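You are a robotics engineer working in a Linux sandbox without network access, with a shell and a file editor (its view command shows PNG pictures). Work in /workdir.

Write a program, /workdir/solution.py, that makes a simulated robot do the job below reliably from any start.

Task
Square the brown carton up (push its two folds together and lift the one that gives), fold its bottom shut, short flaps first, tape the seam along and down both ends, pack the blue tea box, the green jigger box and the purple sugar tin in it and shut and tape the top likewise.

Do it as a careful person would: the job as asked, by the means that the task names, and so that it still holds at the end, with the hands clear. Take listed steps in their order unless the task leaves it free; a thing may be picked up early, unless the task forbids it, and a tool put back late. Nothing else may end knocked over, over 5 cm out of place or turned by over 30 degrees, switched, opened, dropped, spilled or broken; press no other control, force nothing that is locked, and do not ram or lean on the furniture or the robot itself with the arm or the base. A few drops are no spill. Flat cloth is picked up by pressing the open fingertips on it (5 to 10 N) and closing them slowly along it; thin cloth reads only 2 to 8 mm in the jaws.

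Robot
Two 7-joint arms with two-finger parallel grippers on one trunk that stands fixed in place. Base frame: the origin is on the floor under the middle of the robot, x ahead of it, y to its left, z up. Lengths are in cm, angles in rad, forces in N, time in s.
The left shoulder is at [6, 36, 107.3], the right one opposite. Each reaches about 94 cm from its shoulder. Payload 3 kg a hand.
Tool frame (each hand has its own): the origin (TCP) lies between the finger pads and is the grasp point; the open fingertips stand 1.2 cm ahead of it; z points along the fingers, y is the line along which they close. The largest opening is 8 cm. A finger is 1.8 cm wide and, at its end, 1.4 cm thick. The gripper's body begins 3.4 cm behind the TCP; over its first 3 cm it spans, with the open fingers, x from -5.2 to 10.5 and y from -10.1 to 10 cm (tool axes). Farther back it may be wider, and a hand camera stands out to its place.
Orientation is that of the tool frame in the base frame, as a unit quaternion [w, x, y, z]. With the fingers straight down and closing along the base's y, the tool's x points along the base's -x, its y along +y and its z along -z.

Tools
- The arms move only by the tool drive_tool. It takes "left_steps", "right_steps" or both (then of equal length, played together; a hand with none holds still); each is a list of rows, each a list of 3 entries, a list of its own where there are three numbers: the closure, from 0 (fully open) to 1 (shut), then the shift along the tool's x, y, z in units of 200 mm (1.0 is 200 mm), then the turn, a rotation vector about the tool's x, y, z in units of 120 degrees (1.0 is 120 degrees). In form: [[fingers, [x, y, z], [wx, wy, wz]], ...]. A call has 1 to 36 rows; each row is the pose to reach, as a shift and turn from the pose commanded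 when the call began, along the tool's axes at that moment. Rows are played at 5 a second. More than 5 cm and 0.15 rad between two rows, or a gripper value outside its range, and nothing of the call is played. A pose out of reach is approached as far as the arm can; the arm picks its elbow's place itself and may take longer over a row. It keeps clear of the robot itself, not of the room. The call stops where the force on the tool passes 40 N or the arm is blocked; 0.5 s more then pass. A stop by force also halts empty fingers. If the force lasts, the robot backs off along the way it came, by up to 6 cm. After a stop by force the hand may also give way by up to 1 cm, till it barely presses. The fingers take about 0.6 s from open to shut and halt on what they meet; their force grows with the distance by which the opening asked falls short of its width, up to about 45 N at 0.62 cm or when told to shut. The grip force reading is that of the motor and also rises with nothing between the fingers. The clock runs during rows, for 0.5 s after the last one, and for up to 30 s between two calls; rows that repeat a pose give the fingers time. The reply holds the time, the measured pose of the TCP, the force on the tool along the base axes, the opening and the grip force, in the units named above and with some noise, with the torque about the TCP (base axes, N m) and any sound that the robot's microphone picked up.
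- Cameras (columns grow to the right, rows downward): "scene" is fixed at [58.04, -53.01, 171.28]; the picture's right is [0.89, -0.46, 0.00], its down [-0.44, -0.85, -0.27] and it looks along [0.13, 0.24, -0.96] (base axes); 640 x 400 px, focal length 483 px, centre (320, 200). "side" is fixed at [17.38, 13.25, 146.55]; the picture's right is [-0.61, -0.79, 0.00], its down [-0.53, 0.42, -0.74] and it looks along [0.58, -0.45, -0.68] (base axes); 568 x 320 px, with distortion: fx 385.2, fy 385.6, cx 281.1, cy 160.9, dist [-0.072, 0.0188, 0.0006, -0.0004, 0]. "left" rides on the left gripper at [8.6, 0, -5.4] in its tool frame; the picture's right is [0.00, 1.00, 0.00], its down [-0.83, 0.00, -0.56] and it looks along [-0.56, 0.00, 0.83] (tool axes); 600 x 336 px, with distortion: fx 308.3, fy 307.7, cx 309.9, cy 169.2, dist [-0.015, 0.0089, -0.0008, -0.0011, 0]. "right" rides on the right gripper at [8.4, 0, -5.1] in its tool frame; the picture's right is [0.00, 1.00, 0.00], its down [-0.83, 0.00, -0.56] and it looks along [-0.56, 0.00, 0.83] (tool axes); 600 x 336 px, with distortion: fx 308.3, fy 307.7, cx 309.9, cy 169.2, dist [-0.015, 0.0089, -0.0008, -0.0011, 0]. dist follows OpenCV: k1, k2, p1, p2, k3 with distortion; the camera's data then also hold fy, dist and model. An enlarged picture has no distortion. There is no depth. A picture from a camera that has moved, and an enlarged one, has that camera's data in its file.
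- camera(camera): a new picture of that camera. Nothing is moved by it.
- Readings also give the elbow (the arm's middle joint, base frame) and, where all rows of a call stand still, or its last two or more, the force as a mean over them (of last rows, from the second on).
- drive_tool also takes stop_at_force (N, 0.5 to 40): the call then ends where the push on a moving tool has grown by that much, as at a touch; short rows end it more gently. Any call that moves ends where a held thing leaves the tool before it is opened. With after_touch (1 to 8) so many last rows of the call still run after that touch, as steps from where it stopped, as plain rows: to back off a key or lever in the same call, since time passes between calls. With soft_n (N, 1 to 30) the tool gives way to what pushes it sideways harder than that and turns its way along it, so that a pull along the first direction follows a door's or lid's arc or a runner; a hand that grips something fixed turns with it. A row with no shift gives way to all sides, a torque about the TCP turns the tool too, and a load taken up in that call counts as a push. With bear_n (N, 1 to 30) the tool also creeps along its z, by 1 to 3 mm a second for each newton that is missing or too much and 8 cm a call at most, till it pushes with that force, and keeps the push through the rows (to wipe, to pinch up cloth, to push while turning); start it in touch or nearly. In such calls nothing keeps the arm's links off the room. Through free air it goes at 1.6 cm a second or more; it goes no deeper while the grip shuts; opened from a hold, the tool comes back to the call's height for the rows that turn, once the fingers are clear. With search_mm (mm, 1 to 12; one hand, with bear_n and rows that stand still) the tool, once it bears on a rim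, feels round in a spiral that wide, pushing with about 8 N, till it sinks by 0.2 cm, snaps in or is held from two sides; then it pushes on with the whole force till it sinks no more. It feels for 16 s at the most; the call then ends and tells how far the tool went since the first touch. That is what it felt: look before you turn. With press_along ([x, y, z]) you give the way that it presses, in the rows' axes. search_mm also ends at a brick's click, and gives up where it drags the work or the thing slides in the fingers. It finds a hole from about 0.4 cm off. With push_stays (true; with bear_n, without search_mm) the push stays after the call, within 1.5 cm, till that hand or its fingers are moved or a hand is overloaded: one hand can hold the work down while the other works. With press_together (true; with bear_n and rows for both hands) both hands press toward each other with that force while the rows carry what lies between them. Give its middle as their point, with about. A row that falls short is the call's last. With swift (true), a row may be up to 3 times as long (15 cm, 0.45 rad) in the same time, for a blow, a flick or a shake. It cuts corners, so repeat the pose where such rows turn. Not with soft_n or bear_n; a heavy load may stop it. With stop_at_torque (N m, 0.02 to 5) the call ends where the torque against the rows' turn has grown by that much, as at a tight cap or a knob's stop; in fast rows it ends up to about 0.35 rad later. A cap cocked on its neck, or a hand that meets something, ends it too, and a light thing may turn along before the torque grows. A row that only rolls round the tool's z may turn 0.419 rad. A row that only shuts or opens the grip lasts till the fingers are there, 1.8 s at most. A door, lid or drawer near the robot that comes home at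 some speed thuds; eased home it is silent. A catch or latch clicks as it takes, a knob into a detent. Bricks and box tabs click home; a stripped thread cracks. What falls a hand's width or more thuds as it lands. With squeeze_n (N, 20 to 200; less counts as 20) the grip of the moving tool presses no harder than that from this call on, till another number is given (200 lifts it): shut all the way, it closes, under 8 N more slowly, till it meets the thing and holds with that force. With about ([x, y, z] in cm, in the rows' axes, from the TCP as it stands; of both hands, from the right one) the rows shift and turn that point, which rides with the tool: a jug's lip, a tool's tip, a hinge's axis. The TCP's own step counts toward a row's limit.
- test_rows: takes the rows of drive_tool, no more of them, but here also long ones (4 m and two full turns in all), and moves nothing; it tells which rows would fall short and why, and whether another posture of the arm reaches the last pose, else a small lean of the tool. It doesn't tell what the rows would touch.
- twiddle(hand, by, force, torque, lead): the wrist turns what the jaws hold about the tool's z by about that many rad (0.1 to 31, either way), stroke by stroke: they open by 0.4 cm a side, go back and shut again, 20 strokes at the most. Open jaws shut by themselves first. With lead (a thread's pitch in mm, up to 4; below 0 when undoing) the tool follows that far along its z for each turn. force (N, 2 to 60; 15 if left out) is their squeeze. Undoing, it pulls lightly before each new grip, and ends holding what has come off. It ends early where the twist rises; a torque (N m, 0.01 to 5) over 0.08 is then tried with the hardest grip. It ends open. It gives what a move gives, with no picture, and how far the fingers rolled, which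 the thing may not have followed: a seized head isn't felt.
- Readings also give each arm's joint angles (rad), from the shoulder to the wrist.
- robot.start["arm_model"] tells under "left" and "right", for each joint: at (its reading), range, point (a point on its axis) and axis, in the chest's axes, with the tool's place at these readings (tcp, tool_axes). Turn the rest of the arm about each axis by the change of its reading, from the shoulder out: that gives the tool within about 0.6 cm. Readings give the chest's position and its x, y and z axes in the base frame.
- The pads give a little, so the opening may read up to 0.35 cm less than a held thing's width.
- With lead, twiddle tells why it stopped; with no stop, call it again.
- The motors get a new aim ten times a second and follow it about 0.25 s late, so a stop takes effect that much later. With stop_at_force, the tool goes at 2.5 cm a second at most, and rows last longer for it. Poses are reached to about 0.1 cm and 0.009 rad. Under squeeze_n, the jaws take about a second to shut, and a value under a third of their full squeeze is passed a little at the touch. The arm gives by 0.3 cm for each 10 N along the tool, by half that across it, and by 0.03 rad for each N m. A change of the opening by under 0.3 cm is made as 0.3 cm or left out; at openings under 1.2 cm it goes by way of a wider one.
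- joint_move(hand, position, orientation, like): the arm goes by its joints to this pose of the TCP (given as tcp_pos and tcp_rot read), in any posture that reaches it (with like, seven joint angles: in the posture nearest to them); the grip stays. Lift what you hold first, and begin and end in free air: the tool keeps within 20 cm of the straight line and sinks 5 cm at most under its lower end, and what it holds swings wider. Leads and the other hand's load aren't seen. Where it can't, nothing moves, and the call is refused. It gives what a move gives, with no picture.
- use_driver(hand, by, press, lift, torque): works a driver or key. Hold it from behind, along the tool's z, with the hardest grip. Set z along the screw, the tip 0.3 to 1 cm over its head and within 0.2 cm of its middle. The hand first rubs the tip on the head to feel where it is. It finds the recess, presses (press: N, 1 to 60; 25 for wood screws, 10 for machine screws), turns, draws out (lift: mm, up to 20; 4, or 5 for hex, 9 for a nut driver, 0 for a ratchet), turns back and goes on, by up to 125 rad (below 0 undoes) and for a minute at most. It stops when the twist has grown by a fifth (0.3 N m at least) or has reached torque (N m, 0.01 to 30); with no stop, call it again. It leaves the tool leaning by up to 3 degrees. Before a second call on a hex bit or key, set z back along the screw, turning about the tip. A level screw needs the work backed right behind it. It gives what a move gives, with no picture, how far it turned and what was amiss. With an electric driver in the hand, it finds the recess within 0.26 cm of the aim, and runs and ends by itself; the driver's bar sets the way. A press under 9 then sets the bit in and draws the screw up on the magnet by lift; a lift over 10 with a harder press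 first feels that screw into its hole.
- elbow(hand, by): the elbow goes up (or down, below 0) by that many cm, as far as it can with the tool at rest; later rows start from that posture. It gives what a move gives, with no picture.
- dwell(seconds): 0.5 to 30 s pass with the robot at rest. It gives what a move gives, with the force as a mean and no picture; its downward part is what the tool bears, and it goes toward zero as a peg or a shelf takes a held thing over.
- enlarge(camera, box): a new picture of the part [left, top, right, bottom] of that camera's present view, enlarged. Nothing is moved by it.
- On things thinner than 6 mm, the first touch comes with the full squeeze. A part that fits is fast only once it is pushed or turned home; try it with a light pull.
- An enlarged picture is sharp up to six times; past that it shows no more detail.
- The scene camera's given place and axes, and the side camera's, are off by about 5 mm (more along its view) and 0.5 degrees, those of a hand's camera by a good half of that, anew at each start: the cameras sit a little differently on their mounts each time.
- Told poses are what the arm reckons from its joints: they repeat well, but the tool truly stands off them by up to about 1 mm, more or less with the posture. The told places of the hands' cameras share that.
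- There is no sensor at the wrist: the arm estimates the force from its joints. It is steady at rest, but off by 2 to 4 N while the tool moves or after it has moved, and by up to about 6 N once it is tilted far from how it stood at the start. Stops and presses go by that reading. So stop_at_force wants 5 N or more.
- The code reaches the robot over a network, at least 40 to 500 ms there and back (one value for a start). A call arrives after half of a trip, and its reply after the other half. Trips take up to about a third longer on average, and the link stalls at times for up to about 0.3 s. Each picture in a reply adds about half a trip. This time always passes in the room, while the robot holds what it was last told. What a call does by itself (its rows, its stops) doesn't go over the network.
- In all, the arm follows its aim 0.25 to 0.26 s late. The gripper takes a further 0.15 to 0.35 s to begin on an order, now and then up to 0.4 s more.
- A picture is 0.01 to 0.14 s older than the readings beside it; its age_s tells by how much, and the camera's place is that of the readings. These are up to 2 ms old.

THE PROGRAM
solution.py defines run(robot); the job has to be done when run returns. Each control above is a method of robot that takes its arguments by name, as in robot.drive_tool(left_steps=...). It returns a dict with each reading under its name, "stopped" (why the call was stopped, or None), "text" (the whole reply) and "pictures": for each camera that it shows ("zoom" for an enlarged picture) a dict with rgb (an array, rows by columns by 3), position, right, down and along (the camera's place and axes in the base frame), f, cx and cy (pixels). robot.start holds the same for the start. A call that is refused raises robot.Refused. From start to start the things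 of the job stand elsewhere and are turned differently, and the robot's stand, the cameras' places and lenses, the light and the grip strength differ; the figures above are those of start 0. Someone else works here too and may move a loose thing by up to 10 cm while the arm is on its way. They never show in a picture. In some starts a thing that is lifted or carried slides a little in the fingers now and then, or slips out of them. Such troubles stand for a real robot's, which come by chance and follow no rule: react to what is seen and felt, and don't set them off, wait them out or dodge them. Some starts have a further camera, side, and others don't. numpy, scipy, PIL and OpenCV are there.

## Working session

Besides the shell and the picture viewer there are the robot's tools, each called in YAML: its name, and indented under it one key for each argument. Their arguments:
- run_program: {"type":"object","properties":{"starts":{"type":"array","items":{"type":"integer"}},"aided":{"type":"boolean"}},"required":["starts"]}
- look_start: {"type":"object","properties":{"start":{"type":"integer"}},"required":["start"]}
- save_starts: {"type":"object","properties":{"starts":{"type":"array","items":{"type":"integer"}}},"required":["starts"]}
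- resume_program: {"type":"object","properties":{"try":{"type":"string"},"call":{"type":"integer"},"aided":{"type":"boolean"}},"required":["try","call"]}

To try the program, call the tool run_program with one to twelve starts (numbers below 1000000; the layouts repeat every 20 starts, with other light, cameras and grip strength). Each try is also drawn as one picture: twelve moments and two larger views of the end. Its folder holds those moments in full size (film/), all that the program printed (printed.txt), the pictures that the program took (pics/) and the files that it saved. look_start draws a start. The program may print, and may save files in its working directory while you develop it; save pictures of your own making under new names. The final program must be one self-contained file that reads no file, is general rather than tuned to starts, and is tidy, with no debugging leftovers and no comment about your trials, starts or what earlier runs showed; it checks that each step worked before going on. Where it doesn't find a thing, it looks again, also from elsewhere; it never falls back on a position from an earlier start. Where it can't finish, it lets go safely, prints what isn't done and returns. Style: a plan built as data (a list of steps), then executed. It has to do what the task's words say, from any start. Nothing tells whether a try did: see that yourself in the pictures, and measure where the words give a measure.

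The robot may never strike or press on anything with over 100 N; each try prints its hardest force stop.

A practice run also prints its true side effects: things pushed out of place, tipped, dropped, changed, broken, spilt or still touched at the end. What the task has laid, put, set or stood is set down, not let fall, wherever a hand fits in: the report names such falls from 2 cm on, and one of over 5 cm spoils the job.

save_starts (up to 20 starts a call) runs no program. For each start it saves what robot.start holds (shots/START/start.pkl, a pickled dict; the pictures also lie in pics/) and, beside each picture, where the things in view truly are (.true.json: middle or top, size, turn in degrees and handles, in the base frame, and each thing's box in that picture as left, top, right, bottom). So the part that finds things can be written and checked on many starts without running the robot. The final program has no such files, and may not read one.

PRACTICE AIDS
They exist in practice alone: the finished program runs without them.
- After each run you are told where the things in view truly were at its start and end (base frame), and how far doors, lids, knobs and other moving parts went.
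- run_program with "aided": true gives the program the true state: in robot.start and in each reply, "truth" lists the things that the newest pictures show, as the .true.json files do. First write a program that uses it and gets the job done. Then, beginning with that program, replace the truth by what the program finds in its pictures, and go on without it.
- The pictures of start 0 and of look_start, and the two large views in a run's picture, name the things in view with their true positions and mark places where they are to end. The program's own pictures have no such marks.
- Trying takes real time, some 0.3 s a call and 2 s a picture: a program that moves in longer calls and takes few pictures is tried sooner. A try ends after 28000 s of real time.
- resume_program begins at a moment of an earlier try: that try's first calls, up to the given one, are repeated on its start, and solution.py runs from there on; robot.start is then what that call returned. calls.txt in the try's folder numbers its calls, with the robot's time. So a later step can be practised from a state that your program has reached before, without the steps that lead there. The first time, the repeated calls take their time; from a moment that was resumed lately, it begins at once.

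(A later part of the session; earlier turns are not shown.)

View /workdir/v/m.png

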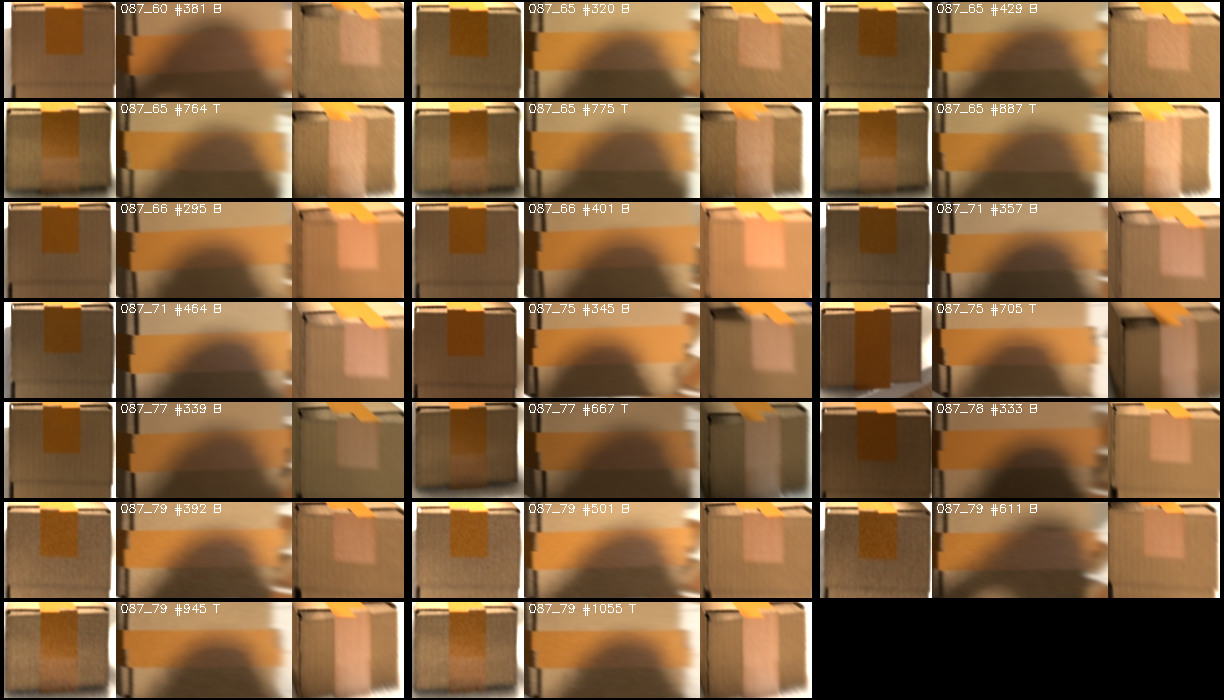

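```bash
cd /workdir && wc -l prog/*.py && cat prog/d_job.py
```

```text
   132 prog/a_geom.py
   248 prog/b_rig.py
    37 prog/c_aided.py
   477 prog/c_sight.py
  1019 prog/d_job.py
    24 prog/e_run.py
   132 prog/z_dev.py
  2069 total


# ---------------------------------------------------------------- poses of the hands

def clasp(side, middle, across, half, gap, roll):
    """One of two hands whose fingertips press opposite walls, rolled about the line between them."""
    slope = 13 * cosd(roll)
    out = half + gap + TIP * cosd(slope) + TIP_HALF * abs(sind(slope))
    return (middle + side * across * out + rot(across, -roll) @ Z * TIP * sind(slope),
            facing(side, across, slope, 1, roll))


class Flaps:
    """A pair of opposite flaps, one for each hand. Their angle is 0 when upright and 90 when shut."""

    def __init__(self, carton, top, pair):
        self.span, depth = FLAPS[pair]
        self.middle = carton.at(z=top - depth)
        self.across = carton.ex if pair == 'short' else -carton.ey

    def axes(self, side, angle):
        """The hinge, the way along the flap and the normal of its outer face."""
        out = side * self.across
        return self.middle + out * self.span, Z * cosd(angle) - out * sind(angle), Z * sind(angle) + out * cosd(angle)

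    def on_face(self, side, angle, radius, slope, gap=0.0, camera=-1, face=1):
        """Fingertips on the outer face (or the inner one, -1), this far from the hinge."""
        hinge, along, normal = self.axes(side, angle)
        R = facing(side, self.across, slope, camera)
        corner = vec(TIP_HALF * np.clip(-6 * face * (R[:, 0] @ normal), -1, 1), 0, TIP)
        return hinge + along * radius + face * normal * (BOARD / 2 + gap) - R @ corner, R

    def under_finger(self, side, angle, radius, gap=0.0):
        """One fingertip of an open hand on the outer face. The hand is in line with the seam and leans outward,
        so that it fits between the other two flaps."""
        hinge, along, normal = self.axes(side, angle)
        aside = np.cross(Z, self.across)
        lean = rot(aside, side * 20)
        corner = -side * self.across * (4 + TIP_THICK * np.interp(angle, (60, 80), (1, 0))) - Z * TIP
        return hinge + along * radius + normal * (BOARD / 2 + gap) - lean @ corner, lean @ frame(-Z, -aside)

    def on_edge(self, side, angle, slope, gap=0.0):
        """The sides of the fingers against the flap's end, the fingertips 2 cm below it."""
        hinge, along, normal = self.axes(side, angle)
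        R = facing(side, self.across, slope, -1)
        return hinge + along * FLAP_LENGTH + normal * BOARD / 2 + R @ vec(TIP_HALF, 0, 2 - TIP) + side * self.across * gap, R


def by_butt(gun, turn=0, pitch=0, lift=0.0, tilt=0):
    """A hand on the end of the tape gun's handle, which is raised about the nose by the pitch.
    The hand is turned against the gun, and tilts toward its nose."""
    place, length = gun.place, GUN_NOSE[0] - GUN_BUTT[0]
    p = gun.at(GUN_BUTT) + place.ex * length * (1 - cosd(pitch)) + Z * (length * sind(pitch) + lift + 0.3)
    return p, rot(place.ey, -tilt) @ upright(place.yaw + turn)


def clearance(points, blocks):
    """How far the points keep from things (place, size) that stand on the table."""
    gaps = [np.inf]
    for place, size in blocks:
        d = points - place.at(z=size[2] / 2)
        beyond = np.abs(np.column_stack([d @ place.ex, d @ place.ey, d[:, 2]])) - np.array(size) / 2
        gaps.append((np.linalg.norm(np.maximum(beyond, 0), axis=1) + np.minimum(beyond.max(axis=1), 0)).min())
    return min(gaps)


class Grasp:
    """A way of holding one of the things. Turn is the hand's yaw against the thing's, back its offset from the middle."""

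    BODY = np.array([(x, y, -3.4) for x in (-3.2, 0, 3.2) for y in np.linspace(-10, 10, 11)]
                    + [(x, y, -3.4) for x in (-5.2, 6.7, 10.5) for y in (-2.1, 0, 2.1)])

    def __init__(self, name, hand, turn, pitch=0, roll=0, back=0.0, depth=2.2, skew=0, slack=2.4):
        self.name, self.hand, self.turn, self.skew = name, hand, turn, skew
        self.pitch, self.roll, self.back, self.depth = pitch, roll, back, depth
        self.opening = min(8.0, SIZES[name][1] + slack + 0.12 * abs(skew) + 0.1 * abs(roll))
        self.closure = 1 - self.opening / 8

    def pose(self, place, held=False):
        """The hand's pose; once held, the thing has lined up with the pads."""
        yaw = place.yaw + self.turn
        p = place.at(z=SIZES[self.name][2] - self.depth + TIP * cosd(self.pitch) + 0.02 * abs(self.roll)) - heading(yaw) * self.back
        if held:
            return p, upright(yaw, self.pitch)
        return p - heading(yaw + 90) * 0.047 * self.roll, upright(yaw + self.skew, self.pitch, self.roll)

    def clear(self, place, blocks, held=False):
        """Whether the open hand keeps off the table and the other things."""
        p, R = self.pose(place, held)
        fingers = np.array([(x, side * (self.opening / 2 + out), z) for x in (-TIP_HALF, TIP_HALF) for side in (-1, 1)
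                            for out, z in ((0, TIP), (TIP_THICK, TIP), (2.0, -1.0), (2.6, -3.4))])
        body = p + self.BODY @ R.T
        points = np.vstack([body, p + fingers @ R.T])
        return (points[:, 2].min() > TABLE + 0.3 and clearance(points, blocks) > 0.4
                and (held or clearance(body, [(place, SIZES[self.name])]) > 0.3))


def moving_grasps(name):
    """Ways to take a thing wherever it stands, the plainest first."""
    round_thing = name == TIN
    ways = itertools.product(HANDS, range(0, 360, 20 if round_thing else 180), (0,) if round_thing else (0, -11, 11, -22, 22),
                             (0, -10, 10, -20, 20, -30, 30, 40, 48), (0, -9, 9, -17, 17), (0, 1) if round_thing else (0, -2, 2, 3))
    ways = [way for way in ways if not (round_thing and way[5] and way[3] < 30)]

    def awkwardness(way):
        hand, _, skew, pitch, roll, back = way
        return 45 * (hand == 'right') + 2 * abs(skew) + abs(pitch) + 2.5 * abs(roll) + 8 * abs(back)
    return (Grasp(name, hand, turn, pitch, roll, back, skew=skew)
            for hand, turn, skew, pitch, roll, back in sorted(ways, key=awkwardness))


def touches(name):
    """Ways to put the fingertips on top of a thing."""
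    return (Grasp(name, hand, turn, pitch, back=back, depth=0, slack=-3.2)
            for pitch, back in ((0, 0), (12, 0), (24, 0), (24, 0.8), (32, 0.8)) for hand in HANDS for turn in range(0, 360, 15))


def packing_grasps(name):
    """The hand stops at the rim. What goes to the carton's floor is held by its top, and with one end low."""
    if name == TIN:
        ways = [(turn, 0, 0, 0, 0.8) for turn in range(180, 540, 20)]
    elif name == BLUE:
        ways = [(turn, 24, roll, 2.7, 1.4) for roll in (0, -6, 6) for turn in (0, 180)]
    else:
        ways = [(turn, pitch, roll) for pitch in (0, 8, -8, 15, -15) for roll in (0, -6, 6) for turn in (0, 180)]
    return (Grasp(name, 'left', *way, slack=slack) for slack in (2.4, 1.4) for way in ways)


# ---------------------------------------------------------------- the job

class Bench:
    """Where the work is done: as near to the robot as the table's edge allows."""

    def __init__(self, edge):
        self.edge, x = edge, max(66.5, edge + 9)
        y = np.interp(x, (66.5, 72), (-9, -2))
        self.flat = Place(x, y - 4, -85)          # the flat carton's lower long wall, ex toward the fold that gives
        self.taping = Place(x, min(y, -6), -20)   # the standing carton, ex along its seam
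        self.packing = Place(max(66.5, edge + 5), -9, -20)
        self.aside = Place(x, 4, -20)             # out of the way of the right arm
        first = max(60, edge + 3.2)
        self.shelf = [Place(x, y, yaw) for y in (25, 22)
                      for xs in (np.linspace(first, min(first + 20, 83.7), 3), np.arange(first, 86, 0.5))
                      for yaw in (90, 270) for x in xs]
        self.relay = [Place(x + dx, y, yaw) for y in (0, 4, -4, 8, -8, 12) for dx in (0, -3, 3, 6) for yaw in range(0, 360, 45)]


UPRIGHT, SQUARE, SHUT = (0, 0), (88, 88), (90, 90)


class Job:
    """The steps of the job. Each begins and ends with the hands off the work, and raises Trouble if it fails."""

    def __init__(self, robot):
        self.rig = Rig(robot)
        self.sight = Sight(self.rig)
        self.failures = (Trouble, robot.Refused)
        self.bench = self.carton = self.gun = self.gun_home = self.held = None
        self.form, self.items = FLAT, {}
        self.gun_tilt = self.gun_seat = self.gun_slid = self.gun_sunk = 0

    @property
    def top(self):
        return self.form.top

    @property
    def headroom(self):
        """A height at which a hand, and a box in it, pass over the carton and the things."""
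        return 14 if self.form == FLAT else self.top + 11

    # ---- looking

    def survey(self):
        sight = self.sight
        self.rig.rest()
        sight.edge = sight.search('table\'s edge', sight.table_edge)
        self.bench = Bench(sight.edge)
        self.items = {name: sight.item(sight.pictures, name) or sight.search(name, sight.item, name) for name in SIZES}
        self.carton = sight.flat(sight.pictures) or sight.search('flat carton', sight.flat)

    def close_in(self, approach, place, cm, degrees, what, finder, *arguments):
        """Brings the hands up to a thing and looks again from there, since it may have been moved meanwhile.
        Where the hands hide it, it has to be seen twice in the same place from elsewhere."""
        confirmed = False
        for _ in range(6):
            approach(place)
            seen = finder(self.sight.look(), *arguments, place)
            if seen.near(place, cm, degrees) if seen else confirmed:
                return seen or place
            found = seen or self.sight.search(what, finder, *arguments, place)
            place, confirmed = found, found.near(place, cm, degrees)
        raise Trouble('the %s does not stay where it is seen' % what)

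    def close_in_on_carton(self, approach, cm=1.2, degrees=5):
        def to(place):
            self.carton = place
            approach()
        self.carton = self.close_in(to, self.carton, cm, degrees, 'carton', self.sight.carton, self.form)

    def confirm(self, complaint, form, place=None):
        """Checks that the carton has come to this form and place."""
        place = place or self.carton
        if not self.looks_like(form, place):
            self.rig.rest()
            need(self.looks_like(form, place), complaint)
        self.form, self.carton = form, place
        self.carton = self.sight.carton(self.sight.pictures, form, place) or self.sight.search('carton', self.sight.carton, form, place)

    def looks_like(self, form, place):
        """Whether the pictures speak no more for the carton's old form, or for any one flap's old angle."""
        sight, old = self.sight, self.form
        place = sight.carton(sight.look(), form, place) or place
        if isinstance(old, Standing) and old.top == form.top and old != form:
            others = [form.with_flap(pair, k, angle).shape(place) for pair in FLAPS
                      for k, angle in enumerate(getattr(old, pair)) if angle != getattr(form, pair)[k]]
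        else:
            others = [old.shape(sight.carton(sight.pictures, old, self.carton) or self.carton)] * (old != form)
        return all(sight.prefers(sight.pictures, place, form.shape(place), other) > -0.4 for other in others)

    # ---- the three things

    def blocks(self, but):
        """All that stands on the table, but one thing."""
        if self.form == FLAT:
            carton = [(self.carton.shifted(SHORT_PANEL / 2), (32, 23.4, 1.2))]
        else:
            carton = [(self.carton, (31.5, 13, 11.5)), (self.carton, (19, 27, 11.5))]
        return carton + [(place, SIZES[name]) for name, place in self.items.items() if name != but]

    def choose(self, grasps, place, held=False):
        """The first of the grasps that is clear of other things and within reach, also from above."""
        rig = self.rig
        for grasp in grasps:
            arm, pose = rig.arm[grasp.hand], grasp.pose(place, held)
            if (arm.spare(*pose) > 0.5 and grasp.clear(place, self.blocks(grasp.name), held)
                    and all(arm.posture(*rig.above(grasp.hand, *pose, height)) is not None for height in (0, self.headroom))):
                return grasp
        return None

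    def hover(self, hand, p, R, closure, height, over):
        """Brings a hand above a pose, by a way that clears whatever is lower than `over`."""
        rig = self.rig
        now, turned = rig.aim[hand]
        if np.linalg.norm((p - now)[:2]) > 3 or np.linalg.norm(rotvec_of(turned.T @ R)) > 0.3:
            rig.rise([hand], over)
            rig.travel({hand: rig.above(hand, p, R, over)}, closure)
        rig.go(hand, p + Z * height, R, closure)

    def reach_for(self, name, grasps):
        """Brings a hand over a thing, ready for the first of the grasps that will do, and gives that grasp."""
        chosen = []

        def approach(place):
            self.items[name] = place
            grasp = self.choose(itertools.chain(chosen, grasps(name)), place)
            need(grasp, 'no hand can get at the %s' % name)
            chosen[:] = [grasp]
            self.rig.rest([h for h in HANDS if h != grasp.hand])
            self.hover(grasp.hand, *grasp.pose(place), grasp.closure, 5.5, self.headroom)
        self.items[name] = self.close_in(approach, self.items[name], 1.0, 8, name, self.sight.item, name)
        return chosen[0]

    def take(self, name, grasps):
        rig, grasp = self.rig, self.reach_for(name, grasps)
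        p, R = grasp.pose(self.items[name])
        with rig.retracing():
            rig.go(grasp.hand, p + Z * 4, R)
            rig.descend(grasp.hand, p, name)
        rig.jaws(grasp.hand, 1, squeeze_n=20)
        self.held = grasp
        self.check_hold()
        rig.shift(grasp.hand, Z * 3)
        self.check_hold()
        return grasp

    def room(self, name, place):
        """How far a thing would keep from all else, there."""
        length, width, _ = SIZES[name]
        outline = [place.at(x * length, y * width, 1) for x in np.linspace(-0.5, 0.5, 5) for y in (-0.5, 0, 0.5)]
        return clearance(np.array(outline), self.blocks(name))

    def slide(self, name):
        """Slides a thing that no hand can grasp to a freer and nearer place."""
        rig, touch = self.rig, self.reach_for(name, touches)
        place = self.items[name]
        p, R = touch.pose(place)

        def merit(way):
            *passing, last = (Place(*(place.c + way * share)[:2], place.yaw) for share in (0.3, 0.6, 1))
            possible = (all(self.room(name, spot) > 0 for spot in passing) and rig.arm[touch.hand].spare(p + way, R) > 0.5
                        and last.c[0] > self.bench.edge + 3 and last.c[1] < 30)
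            return possible, min(self.room(name, last), 3.5) - 0.1 * last.c[0]
        way = max((heading(yaw) * 6 for yaw in range(0, 360, 15)), key=merit)
< truncated lines 303-729 >
...ay of the held gun from the table to upright. Its nose stays down till the handle is steep:
        lifted level, it would twist in the fingers."""
        start, end = gun.place.shifted(*GUN_NOSE[:2]), Place(max(69, self.bench.edge + 9), -53, -92)
        stations = [(start.toward(end, k), 68 * max(0, k - 0.25) / 0.75, 0.15) for k in np.linspace(0, 1, 21)]
        stations += [(end.shifted(turn=-8), 80, 2), (Place(end.c[0], -42, -110), 90, 3)]
        return [self.gun_pose(GUN_NOSE, nose.at(z=height), rot(Z, nose.yaw) @ rot(Y, pitch)) for nose, pitch, height in stations]

    def holds_gun(self):
        return self.held is None and self.rig.closure['right'] == 1 and self.rig.width('right') > 1.5

    def check_gun(self):
        need(self.holds_gun(), 'the tape gun is not in the fingers')

    def close_in_on_gun(self, pose, closure):
        """Brings the right hand over the pose that goes with the gun's place, and gives that pose."""
        side = self.gun.side

        def approach(gun):
            need(gun.side == side, 'the tape gun has turned over')
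            self.hover('right', *pose(gun), closure, 6, 27)
        self.gun = self.close_in(approach, self.gun, 1.2, 7, 'tape gun', self.sight.gun)
        return pose(self.gun)

    def grip_handle(self, pose, squeeze):
        rig = self.rig
        p, R = self.close_in_on_gun(pose, 0.3)
        with rig.retracing():
            rig.go('right', p + Z * 4.5, R)
            rig.descend('right', p, 'tape gun')
            rig.jaws('right', 1, 6, squeeze_n=squeeze)
            need(abs(rig.width('right') - HANDLE_WIDTH) < 0.5, 'the handle is not between the fingers')

    def topple_gun(self):
        """Rolls a gun that stands on edge over under the fingertips, with the hand's camera at its low end.
        It tumbles some way, so it is sent toward the table's free middle, if possible onto its side plate."""
        rig, middle = self.rig, vec((self.bench.edge + 95) / 2, -53, TABLE)
        side = min((1, -1), key=lambda s: np.linalg.norm(self.gun.at(GUN_ROLL) + s * 14 * self.gun.axes[:, 2] - middle) + 2 * s)

        def on_rim(gun):
            low, over = gun.place.yaw + 180 * (gun.pitch > 0), side * gun.axes[:, 2]
            p = gun.at(GUN_ROLL) + over * 1.8 + heading(low) + Z * (5.1 + TIP)
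            _, R = rig.within_reach('right', p + over * 9, upright(rig.arm['right'].nearest_yaw(p, low)))
            return rig.within_reach('right', p, R)
        p, _ = self.close_in_on_gun(on_rim, 1)
        arc = ((1.6, 0.1), (3.5, -0.1), (5.5, -0.6), (7.5, -1.6), (9, 0))
        rig.drag('right', p, 7, *(side * self.gun.axes[:, 2] * along + Z * up for along, up in arc))

    def pull_gun(self):
        """Draws a gun that lies too far off, or too near the carton, toward a free spot under the fingertips.
        The farther it lies, the more the hand leans and the nearer to the roll's edge it presses."""
        rig, arm = self.rig, self.rig.arm['right']

        def on_roll(gun):
            top = vec(*gun.at(GUN_ROLL)[:2], gun.at(GUN_TAPE)[:, 2].max())
            out = unit((top - arm.shoulder) * (1, 1, 0))
            poses = [(top + Z * TIP - self.carton.ey * 3 * (not gun.on_edge), upright(self.carton.yaw - 90))]
            for lean, inset in ((12, 2.5), (24, 2.5), (24, 4.2), (32, 4.2), (40, 4.2), (48, 4.4)):
                R = upright(bearing(out), lean)
                poses.append((top - out * inset * (not gun.on_edge) - R @ vec(-TIP_HALF, 0, TIP), R))
            poses = [pose for pose in poses if arm.spare(*pose) > 0.5]
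            need(poses, 'the tape gun lies out of reach')
            return poses[0]
        p, _ = self.close_in_on_gun(on_roll, 0.7)
        way = (vec(70, -50, 0) - self.gun.at(GUN_GRASP)) * (1, 1, 0)
        way[0] = max(way[0], self.bench.edge + 5.5 - self.gun.at(np.array([GUN_ROLL, GUN_GRASP]))[:, 0].min())
        rig.drag('right', p, 10, unit(way) * min(np.linalg.norm(way), 22))

    def swing_gun(self):
        """Lifts the gun by the end of its handle, where it swivels in a light grip, and lays it on its side plate."""
        rig, goal = self.rig, Gun(Place(max(72, self.bench.edge + 10), -56, -60))
        turn, flip = 180 * (cosd(self.gun.place.yaw - 200) < 0), self.gun.side == PLATE_UP
        self.grip_handle(lambda gun: rig.within_reach('right', *by_butt(gun, turn)), 20)
        try:
            rig.play({'right': [rig.within_reach('right', *by_butt(self.gun, turn, pitch)) for pitch in range(5, 71, 5)]}, step=2)
            rig.shift('right', Z * 5)
            turn += 180 * flip
            rig.travel({'right': by_butt(goal, turn, 70, 5)})
            rig.go('right', *by_butt(goal, turn, 70, 5, 52 * flip))
            free = rig.forces()
            for pitches in np.array_split(np.arange(70, -1, -2), 6):
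                rig.play({'right': [by_butt(goal, turn, a, 0, flip * np.interp(a, (15, 60), (0, 52))) for a in pitches]}, step=1.0)
                need(rig.push('right', -Z, free) < 20, 'the tape gun does not swivel')
        finally:
            rig.jaws('right', 0.3)

    def find_gun(self):
        """Looks for the gun, and sees to it that it lies on its side plate with the handle to hand."""
        rig, sight, arm = self.rig, self.sight, self.rig.arm['right']
        for _ in range(12):
            rig.rise(['right'], 30)
            rig.travel({'right': (sight.GUN_LOOKOUT, upright(180))}, 0.2)
            gun = self.gun = sight.search('tape gun', sight.gun, self.gun)
            self.gun_home = self.gun_home or gun
            handy = gun.side == PLATE_DOWN and -105 < wrap(gun.place.yaw) < 60
            if handy:
                reach = arm.spare(*self.gun_grasp(gun))
            else:
                reach = min(arm.spare(*by_butt(gun)) + 3, arm.spare(*by_butt(gun, pitch=70, lift=5)))
            beyond = gun.at(GUN_ROLL) - self.carton.c
            crowded = clearance(gun.at(np.array([GUN_ROLL] if gun.on_edge else [GUN_ROLL, GUN_BUTT])), self.blocks(None)) < 8
            if beyond[0] > 14 and beyond[1] > -14 and not self.carton.near(self.bench.aside, 5, 20):
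                self.move_carton('aside')
            elif crowded or gun.at(GUN_ROLL)[0] > 84 and not handy:
                self.pull_gun()
            elif gun.on_edge:
                self.topple_gun()
            elif reach < 0.5:
                self.pull_gun()
            elif not handy:
                self.swing_gun()
            else:
                return
        raise Trouble('the tape gun does not come to lie on its side plate')

    def take_gun(self):
        self.grip_handle(self.gun_grasp, 200)
        self.gun_seat = self.sight.handle_depth()
        self.rig.play({'right': self.gun_way(self.gun)}, step=2.5)
        self.check_gun()

    def allow_for_slide(self):
        """Measures how far the gun has slid toward the fingertips, so that the hand's poses make up for it."""
        slid = self.sight.handle_depth() - self.gun_seat
        self.gun_slid = slid if 0.3 < slid < 4 else 0

    def lay_gun_down(self):
        rig = self.rig
        self.allow_for_slide()
        way = self.gun_way(self.gun_home)[::-1]
        rig.play({'right': [rig.above('right', *way[0], rig.aim['right'][0][2] - TABLE), *way[:2]]}, step=2.5)
        rig.play({'right': way[2:4]}, step=0.7)
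        rig.play({'right': way[4:]}, step=2.0)
        rig.jaws('right', 0.3)
        rig.rest()

    def put_gun_back(self):
        """Sees that the gun lies in its place, and puts it there if it does not."""
        for _ in range(3):
            self.gun = self.sight.search('tape gun', self.sight.gun, self.gun_home)
            if self.gun.near(self.gun_home, 3.5, 20):
                return
            self.find_gun()
            self.take_gun()
            self.lay_gun_down()
        raise Trouble('the tape gun is not in its place')

    def hold_down(self, x, y, R):
        """Presses the long flaps shut with the left hand, which also keeps the carton from sliding.
        The fingers close as they sink, so that each keeps to its spot on a flap."""
        rig = self.rig

        def pose(angle, gap=0.0):
            opening = 2 * (FLAPS['long'][0] - 5.0 * sind(angle))
            return self.carton.at(x, y, self.top + TIP + 5.0 * cosd(angle) + gap), R, max(0, 1 - opening / 8)
        rig.rise(['left'], self.top + 10)
        rig.travel({'left': pose(33, 4.5)[:2]}, 0)
        rig.go('left', *pose(33, 2.5))
        free = rig.forces()
        rig.play({'left': [pose(angle) for angle in range(33, 86, 4)]}, step=0.7)
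        rig.go('left', *pose(90, -0.5), step=0.2)
        rig.bear(['left'], -Z, free, 16)

    def roll(self, stations, step=0.5):
        self.rig.play({'right': [self.roller(*station) for station in stations]}, step=step)
        self.check_gun()

    def press_along(self, way, steps, inward, free, force, give):
        """Rolls the gun along a face, and deeper wherever it presses too little for the tape to stick.
        A weak grip never comes up to the force, but presses hard enough as long as the gun keeps turning in it."""
        rig = self.rig
        for _ in range(steps):
            lack = force - rig.push('right', inward, free)
            rig.shift('right', way / steps + inward * np.clip(lack * give, 0, 0.4), step=0.5)
            self.check_gun()

    def shut_long_flaps(self):
        """Holds them shut at the near end, and sees where the carton stands then."""
        rig = self.rig

        def near_end():
            return rot(self.carton.ey, -12) @ upright(self.carton.yaw + 180)

        def approach():
            rig.rise(['left'], self.top + 10)
            rig.travel({'left': (self.carton.at(-7, 0, self.top + 10), near_end())}, 0.2)
        for _ in range(3):
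            self.close_in_on_carton(approach)
            self.hold_down(-7, 0, near_end())
            self.carton = self.sight.carton(self.sight.look(), self.form._replace(long=SHUT), self.carton) or self.carton
            if rig.pose('left')[0][2] < TABLE + self.top + TIP + 0.5:
                return
        raise Trouble('the long flaps do not shut')

    def tape_far_end(self):
        rig, inward = self.rig, -self.carton.ex
        self.roll([(14.5, 4.5 - self.top, 5, -14), (14, -4.6, 5, -7), (13.5, -4.6, 5)], 3)
        self.allow_for_slide()
        rig.sounds.clear()
        free = rig.forces()
        self.roll([(10.3, -4.6, 5)])
        self.press_along(0 * Z, 2, inward, free, 8, 0.1)
        self.press_along(5 * Z, 6, inward, free, 8, 0.1)
        rig.shift('right', 2.4 * Z, step=0.5)
        self.roll([(8.3, 2.8, 5)])
        need(rig.heard('rip'), 'the tape did not take on the carton')

    def tape_along(self):
        """The touch tells how far the roller is from the hand. The left hand makes way once the tape holds the flaps."""
        rig, carton, free = self.rig, self.carton, self.rig.forces()
        self.roll([(8.3, 1.5, 5)], 0.25)
        rig.bear(['right'], -Z, free, 10, give=0.045, limit=1.7)
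        self.gun_sunk += (rig.pose('right')[0] - self.roller(8.3, ROLLER_RADIUS, 5)[0])[2]
        self.press_along(-2.3 * carton.ex, 1, -Z, free, 10, 0.04)
        self.form = self.form._replace(long=SHUT)
        rig.shift('left', Z * 5)
        rig.shift('left', Z * 3 + carton.ey * 20)
        self.press_along(-14 * carton.ex, 7, -Z, free, 10, 0.04)
        self.roll([(-8, 1.0, 15), (-8, 1.0, 45)], 1)

    def tape_near_end(self):
        """The handle comes down to nearly level, so that it pushes along its length. Drawing away cuts the tape."""
        rig, carton = self.rig, self.carton
        self.hold_down(-1.5, 5, rot(carton.ex, -25) @ upright(carton.yaw - 90))
        self.roll([(-8.3, 0.6, 45), (-10.3, 0.3, 50), (-12.7, 0.3, 65), (-12.7, -1.3, 82)])
        free = rig.forces()
        self.roll([(-11.2, -1.3, 82)], 0.25)
        rig.bear(['right'], carton.ex, free, 8, give=0.06, limit=2)
        self.press_along(-3.6 * Z, 5, carton.ex, free, 8, 0.06)
        self.roll([(-13, -4.9, 78), (-21, -4.9, 35)], 0.8)
        need(rig.heard('snap'), 'the tape is not cut')
        self.roll([(-18, -3, 20, -11), (-4, -3, 5, -19)], 4)
        rig.shift('left', Z * 6)
        rig.shift('left', Z * 5 + carton.ey * 20)

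    def taped(self):
        """Brings a hand's camera to each end of the carton, and checks the whole strip."""
        rig, sight = self.rig, self.sight
        carton = self.carton = sight.search('carton', sight.carton, self.form, self.carton)
        views = {'left': (carton.at(-21, 3), upright(carton.yaw + 165, -20)),
                 'right': (carton.at(14.2, -6.2), upright(carton.yaw - 55, -8))}
        rig.rise(HANDS, self.top + 11)
        rig.travel({h: rig.above(h, *views[h], self.top + 11) for h in HANDS}, 0)
        pictures = sight.look()
        rig.rest()
        return sight.taped(pictures, carton, self.top)

    def tape_seam(self):
        if not self.holds_gun():
            if self.form.long == SHUT and self.taped():
                return
            self.find_gun()
            self.move_carton('taping')
            self.take_gun()
        self.shut_long_flaps()
        self.tape_far_end()
        self.tape_along()
        self.tape_near_end()
        self.lay_gun_down()
        need(self.taped(), 'the tape has a gap')

    def clear_hands(self):
        self.rig.rest()

    def let_go(self):
        """Puts down what is held and takes the hands away."""
        rig = self.rig
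        if self.held:
            self.set_down()
        if self.holds_gun():
            rig.rise(['left'], self.top + 10)
            rig.rest(['left'])
            rig.shift('right', Z * 2 + unit((rig.aim['right'][0] - self.carton.c) * (1, 1, 0)) * 2)
            rig.rise(['right'], self.top + 26)
            self.lay_gun_down()
        rig.rest()


PLAN = [
    ('find the carton and the things', Job.survey),
    ('set the things aside', Job.make_room),
    ('square the carton up', Job.square_up),
    ('stand the carton bottom up', Job.stand_up),
    ('fold the bottom\'s short flaps', Job.fold_bottom_short_flaps),
    ('turn the bottom\'s seam ahead', Job.turn_carton),
    ('fold the bottom\'s long flaps', Job.fold_bottom_long_flaps),
    ('tape the bottom', Job.tape_seam),
    ('put the tape gun back', Job.put_gun_back),
    ('bring the carton within easy reach', Job.move_carton, 'packing'),
    ('turn the carton over', Job.turn_over),
    ('bend the top\'s long flaps out', Job.splay_flaps, 'long', 135),
    ('bend the top\'s short flaps out', Job.splay_flaps, 'short', 110),
    ('pack the blue tea box', Job.pack, BLUE, 0.6),
    ('pack the green jigger box', Job.pack, GREEN, 0),
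    ('pack the purple sugar tin', Job.pack, TIN, -5.75),
    ('fold the top\'s short flaps', Job.fold_top_short_flaps),
    ('fold the top\'s long flaps', Job.fold_top_long_flaps),
    ('tape the top', Job.tape_seam),
    ('put the tape gun back again', Job.put_gun_back),
    ('clear the hands', Job.clear_hands),
]
```

```bash
cd /workdir && sed -n 300,560p prog/d_job.py
```

```text
        if self.choose(moving_grasps(name), self.items[name]):
            self.take(name, moving_grasps)
            self.set_down()
        else:
            self.slide(name)

    def check_hold(self):
        grasp = self.held
        if not 3.3 < self.rig.width(grasp.hand) < 6.8:
            self.held = None
            self.rig.jaws(grasp.hand, 0)
            raise Trouble('the %s is not in the fingers' % grasp.name)

    def set_down(self):
        """Sets the held thing on a free spot, or else back where it was."""
        rig, grasp = self.rig, self.held
        spot = self.free_spot(grasp)
        place = spot or self.items[grasp.name]
        p, R = grasp.pose(place, held=spot is not None)
        self.hover(grasp.hand, p, R, None, 2.2, self.headroom)
        self.check_hold()
        rig.go(grasp.hand, p - Z * 0.5, step=0.25, stop_at_force=7)
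        rig.jaws(grasp.hand, grasp.closure)
        self.held, self.items[grasp.name] = None, place
        rig.rise([grasp.hand], 12)

    def free_spot(self, grasp):
        """Where the held thing can be set down: on the left for good, or by the right hand for the left one."""
        name = grasp.name
        for spots, room in [(self.bench.shelf, 3.5), (self.bench.shelf, 2.8)] * (grasp.hand == 'left') + [(self.bench.relay, 3.5)]:
            for spot in (spot.shifted(turn=-grasp.turn) for spot in spots):
                if self.room(name, spot) > room and self.choose([grasp], spot, held=True) and self.choose(packing_grasps(name), spot):
                    return spot
        return None

    def aside(self, name):
        place = self.items[name]
        return place.c[1] > 20 and self.choose(packing_grasps(name), place) is not None

    def see_items(self):
        sight = self.sight
        self.rig.rest()
        sight.look()
        self.items = {name: sight.item(sight.pictures, name, place) or sight.search(name, sight.item, name, place)
                      for name, place in self.items.items()}

    def make_room(self):
        """Sets the three things aside, in a row on the left; what only the right hand reaches is handed on."""
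        for _ in range(10):
            if all(map(self.aside, self.items)):
                self.see_items()
            waiting = [name for name in self.items if not self.aside(name)]
            if not waiting:
                return
            ways = [self.choose(moving_grasps(name), self.items[name]) for name in waiting]
            ways = sorted(filter(None, ways), key=lambda g: (g.hand, -self.items[g.name].c[1]))
            self.move_item(ways[0].name if ways else waiting[0])
        raise Trouble('the things are still in the way')

    # ---- the flat carton

    def drag(self):
        """Slides the flat carton toward its place under the fingertips: one hand fetches it, two turn it."""
        rig, goal = self.rig, self.bench.flat.shifted(SHORT_PANEL / 2)
        far = self.carton.shifted(SHORT_PANEL / 2).distance(goal) > 4
        hands, spread = (('right',), 0) if far else (HANDS, 9)
        turn = 0 if far else np.clip(wrap(goal.yaw - self.carton.yaw), -50, 50)

        def pose(hand, share, height):
            out = SIDE[hand] * heading(-90 + turn * (share - 0.5))
            p = self.carton.shifted(SHORT_PANEL / 2).toward(goal, share).at(z=TIP + height) + out * spread
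            return rig.within_reach(hand, p, upright(bearing(out), 0 if far else -12))

        def approach():
            rig.rest([h for h in HANDS if h not in hands])
            rig.rise(hands, 14)
            rig.travel({h: pose(h, 0, 12) for h in hands}, 0.5)
            rig.play({h: [pose(h, 0, 4)] for h in hands})
        self.close_in_on_carton(approach, 2, 8)
        rig.play({h: [pose(h, 0, 1.9)] for h in hands}, step=1.0)
        free = rig.forces()
        rig.play({h: [pose(h, 0, 0.65)] for h in hands}, step=0.25)
        sunk = rig.bear(hands, -Z, free, 9)
        rig.play({h: [pose(h, k, 0.65 - sunk[h]) for k in np.linspace(0, 1, 16)] for h in hands}, step=1.5)
        rig.rise(hands, 20)
        expected = Place(*goal.c[:2], self.carton.yaw + turn).shifted(-SHORT_PANEL / 2)
        self.carton = self.sight.search('flat carton', self.sight.flat, expected)

    def lay_out(self):
        for _ in range(9):
            if self.carton.near(self.bench.flat, 2.5, 7):
                return
            self.drag()
        raise Trouble('the flat carton does not follow the fingers')

    def fold_pose(self, side, opened, press=0.0, lift=0.0, lean=None, roll=None):
        """A hand at one fold of the carton, whose walls are opened by this angle while it rolls on its lower edge."""
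        if roll is None:
            level = bearing((LONG_PANEL + SHORT_PANEL * cosd(opened), SHORT_PANEL * sind(opened)))
            roll = level * np.interp(opened, (12, 50), (0, 1)) + np.interp(opened, (100, 148), (0, 15))
        if side < 0:
            x, z = LONG_PANEL * (0.5 - cosd(roll)), LONG_PANEL * sind(roll)
            lean = np.interp(opened, (30, 110, 148), (0, 28, 39)) if lean is None else lean
        else:
            x, z = LONG_PANEL / 2 + SHORT_PANEL * cosd(opened - roll), SHORT_PANEL * sind(opened - roll)
            lean = np.interp(opened, (30, 110), (0, 10))
        R = rot(self.carton.ey, side * lean) @ frame(-Z, side * self.carton.ex)
        below = np.interp(opened, (15, 50), (0.27 if side < 0 else 0.65, 0.8))
        touch = vec(-TIP_HALF - BOARD * min(1, opened / 50), 0, TIP - below)
        return self.carton.at(x - side * press, 0, BOARD + z + lift) - R @ touch, R

    def squeeze(self, free):
        return np.mean([self.rig.push(h, -SIDE[h] * self.carton.ex, free) for h in HANDS])

    def square_up(self):
        """Pushes the two folds together, lifts the one that gives and folds the walls on till they stay square."""
        rig = self.rig

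        def approach():
            self.lay_out()
            rig.rise(HANDS, 14)
            rig.travel({h: self.fold_pose(SIDE[h], 2, -1.3, 13) for h in HANDS}, 0.35)
            rig.both(self.fold_pose, [(2, -1.3, 4)])
        approach()
        self.close_in_on_carton(approach)
        with rig.retracing():
            rig.both(self.fold_pose, [(2, -1.3, 2), (2, -1.3, 1.5)], step=1.0)
            free = rig.forces()
            rig.both(self.fold_pose, [(2, -1.3)], step=0.25)
            need(all(rig.push(h, -Z, free) < 8 for h in HANDS), 'a hand came down on the carton')
            press = 1.0
            for _ in range(4):
                rig.both(self.fold_pose, [(2, press)], step=0.25)
                lack = 33 - self.squeeze(free)
                if abs(lack) < 1.5:
                    break
                press += min(0.6, 0.038 * lack)
            need(lack < 10, 'the folds are not between the fingers')
            rig.both(self.fold_pose, [(a, np.interp(a, (6, 15, 30), (press, 0.9, 0.3))) for a in (*range(3, 13), *range(14, 31, 2))])
            for angles in np.array_split((*range(33, 133, 3), 134, 136), 9):
                need(self.squeeze(free) < 20, 'the folds do not give')
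                rig.both(self.fold_pose, [(a, np.interp(a, (30, 45), (0.3, 0))) for a in angles])
        rig.wait(12)
        rig.both(self.fold_pose, (132, 128, 124, 120))
        rig.both(self.fold_pose, [(120 - 24 * k, 0, 0, np.interp(k, (0, 0.5, 1), (31, 40, 35)), 47.7 - 41.7 * k)
                                  for k in np.linspace(0.1, 1, 10)])
        rig.play({h: [(rig.aim[h][0] + SIDE[h] * self.carton.ex * (3 - SIDE[h]),)] for h in HANDS}, step=0.4)
        rig.play({h: [(rig.aim[h][0] * (1, 1, 0) + SIDE[h] * self.carton.ex * 3 + Z * (TABLE + 25),)] for h in HANDS})
        self.confirm('the carton has not opened', TUBE)

    # ---- the squared carton

    def grip_walls(self, pose, across):
        """Closes both hands, standing 1 cm off, on the walls."""
        rig = self.rig
        free = rig.forces()
        rig.both(pose, [-0.45], step=0.25)
        need(np.mean([rig.push(h, -SIDE[h] * across, free) for h in HANDS]) > 3, 'the carton is not between the hands')

    def stand_up(self):
        """Lifts the tube between the fingertips and stands it with the bottom flaps up."""
        rig, goal = self.rig, Place(*self.bench.taping.c[:2], self.bench.flat.yaw)

        def pose(side, gap, turned=0, height=HALF_WIDTH):
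            place = self.carton.toward(goal, turned / 90)
            middle = place.at(z=height) + rot(place.ex, -turned) @ (1.2 * Z - 1.5 * place.ey)
            return clasp(side, middle, place.ex, HALF_LENGTH, gap, turned - 25)

        def approach():
            rig.rise(HANDS, 25)
            rig.travel({h: (self.carton.at(SIDE[h] * 19, 0, 25), facing(SIDE[h], self.carton.ex, 55, 1)) for h in HANDS}, 0.35)
            rig.both(pose, [(4, 0, 12), (3.5, 0, HALF_WIDTH)])
        self.close_in_on_carton(approach)
        with rig.retracing():
            rig.both(pose, [1.2], step=1.0)
            self.grip_walls(pose, self.carton.ex)
            rig.both(pose, [(-0.45, a, min(15, 10 + a / 6)) for a in range(0, 91, 6)] + [(-0.45, 90, 12.3)], step=2)
        rig.both(pose, [(-0.45, 90, 11.7), (1, 90, 11.7)], step=0.25)
        rig.both(pose, [(5, 90, 13)])
        rig.play({h: [(goal.at(SIDE[h] * 19, 0, 27), facing(SIDE[h], goal.ex, 40, 1))] for h in HANDS})
        self.confirm('the carton does not stand', Standing(BOTTOM_UP, UPRIGHT, UPRIGHT), goal)

    def flaps(self, pair):
        """The flaps as the hands work on them: those of the top a little off their middles, within easier reach."""
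        nearer = (0, 0) if self.top != TOP_UP else (0, -3) if pair == 'short' else (-3.5, 0)
        return Flaps(self.carton.shifted(*nearer), self.top, pair)

    def fold_short_flaps(self, pose, sure, deepest):
        """Folds them far past square and holds them there, so that they spring back to about level.
        Beyond the sure angle a flap may meet what is packed, so each hand goes on only while it finds room."""
        rig, angles = self.rig, dict.fromkeys(HANDS, sure)
        free = rig.forces()
        with rig.retracing():
            rig.both(pose, np.linspace(0, sure, 30))
            for _ in range((deepest - sure) // 4):
                angles = {h: a + 4 * (np.linalg.norm(rig.force(h) - free[h]) < 12) for h, a in angles.items()}
                rig.play({h: [pose(SIDE[h], a)] for h, a in angles.items()})
        rig.wait(15)
        rig.both(pose, range(sure, 30, -10))
        self.draw_back()
        self.confirm('a short flap has not stayed down', self.form._replace(short=SQUARE))

    def fold_bottom_short_flaps(self):
        def pose(side, angle, gap=0):
            radius = np.interp(angle, (0, 45, 90, 120, 159), (4.5, 3.8, 2.5, 2.7, 4.1))
            return self.flaps('short').under_finger(side, angle, radius, gap)
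        self.come_down(lambda side: pose(side, 0, 2), 0)
        self.fold_short_flaps(pose, 141, 153)

    def turn_carton(self):
        """Turns the carton on the table by one of its long flaps, so that the tape gun can follow its seam."""
        rig, goal = self.rig, self.bench.taping

        def pose(share, lift):
            place = self.carton.toward(goal, share)
            return place.at(0, -FLAPS['long'][0], self.top + 4.9 + lift), upright(place.yaw)

        def approach():
            rig.rest(['left'])
            rig.rise(['right'], self.top + 13)
            rig.travel({'right': pose(0, 8)}, 0.5)
            rig.go('right', *pose(0, 4.5))
        self.close_in_on_carton(approach)
        with rig.retracing():
            rig.go('right', *pose(0, 3.5))
            rig.descend('right', pose(0, 0)[0], 'flap')
            rig.jaws('right', 1, 5, squeeze_n=20)
            need(0.1 < rig.width('right') < 0.8, 'the flap is not in the fingers')
            rig.play({'right': [pose(k, 0.1) for k in np.linspace(0, 1, 14)]})
        rig.jaws('right', 0.5, 4)
        rig.go('right', *pose(1, 8))
        self.carton = self.sight.search('carton', self.sight.carton, self.form, goal)
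        need(self.carton.near(goal, 2.5, 7), 'the carton has not turned along')

    def come_down(self, pose, closure):
        """Brings both hands over the carton's flaps and then down to their first poses."""
        rig = self.rig

        def approach():
            rig.rise(HANDS, self.top + 11)
            rig.travel({h: rig.above(h, *pose(SIDE[h]), self.top + 11) for h in HANDS}, closure)
        self.close_in_on_carton(approach)
        rig.play({h: [rig.above(h, *pose(SIDE[h]), self.top + 9.5), pose(SIDE[h])] for h in HANDS}, step=2.5)

    def draw_back(self):
        """Takes both hands up over the flaps and apart."""
        rig = self.rig
        rig.rise(HANDS, self.top + 11)
        rig.play({h: [(rig.aim[h][0] - SIDE[h] * 9 * Y,)] for h in HANDS})

    def fold_top_short_flaps(self):
        """Pushes them up by their ends, since a push from below would lift the carton, and then folds them in."""
        def at_end(side, angle, gap=0):
            return self.flaps('short').on_edge(side, angle, np.interp(angle, (-50, -10), (88, 75)), gap)

        def on_face(side, angle):
            return self.flaps('short').on_face(side, angle, np.interp(angle, (0, 45, 90, 130, 159), (4.6, 4, 3, 2.8, 3.2)), 72)
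        self.come_down(lambda side: at_end(side, -70, 1.5), 0.7)
        self.rig.both(at_end, range(-70, -9, 5))
        self.fold_short_flaps(on_face, 124, 156)
```

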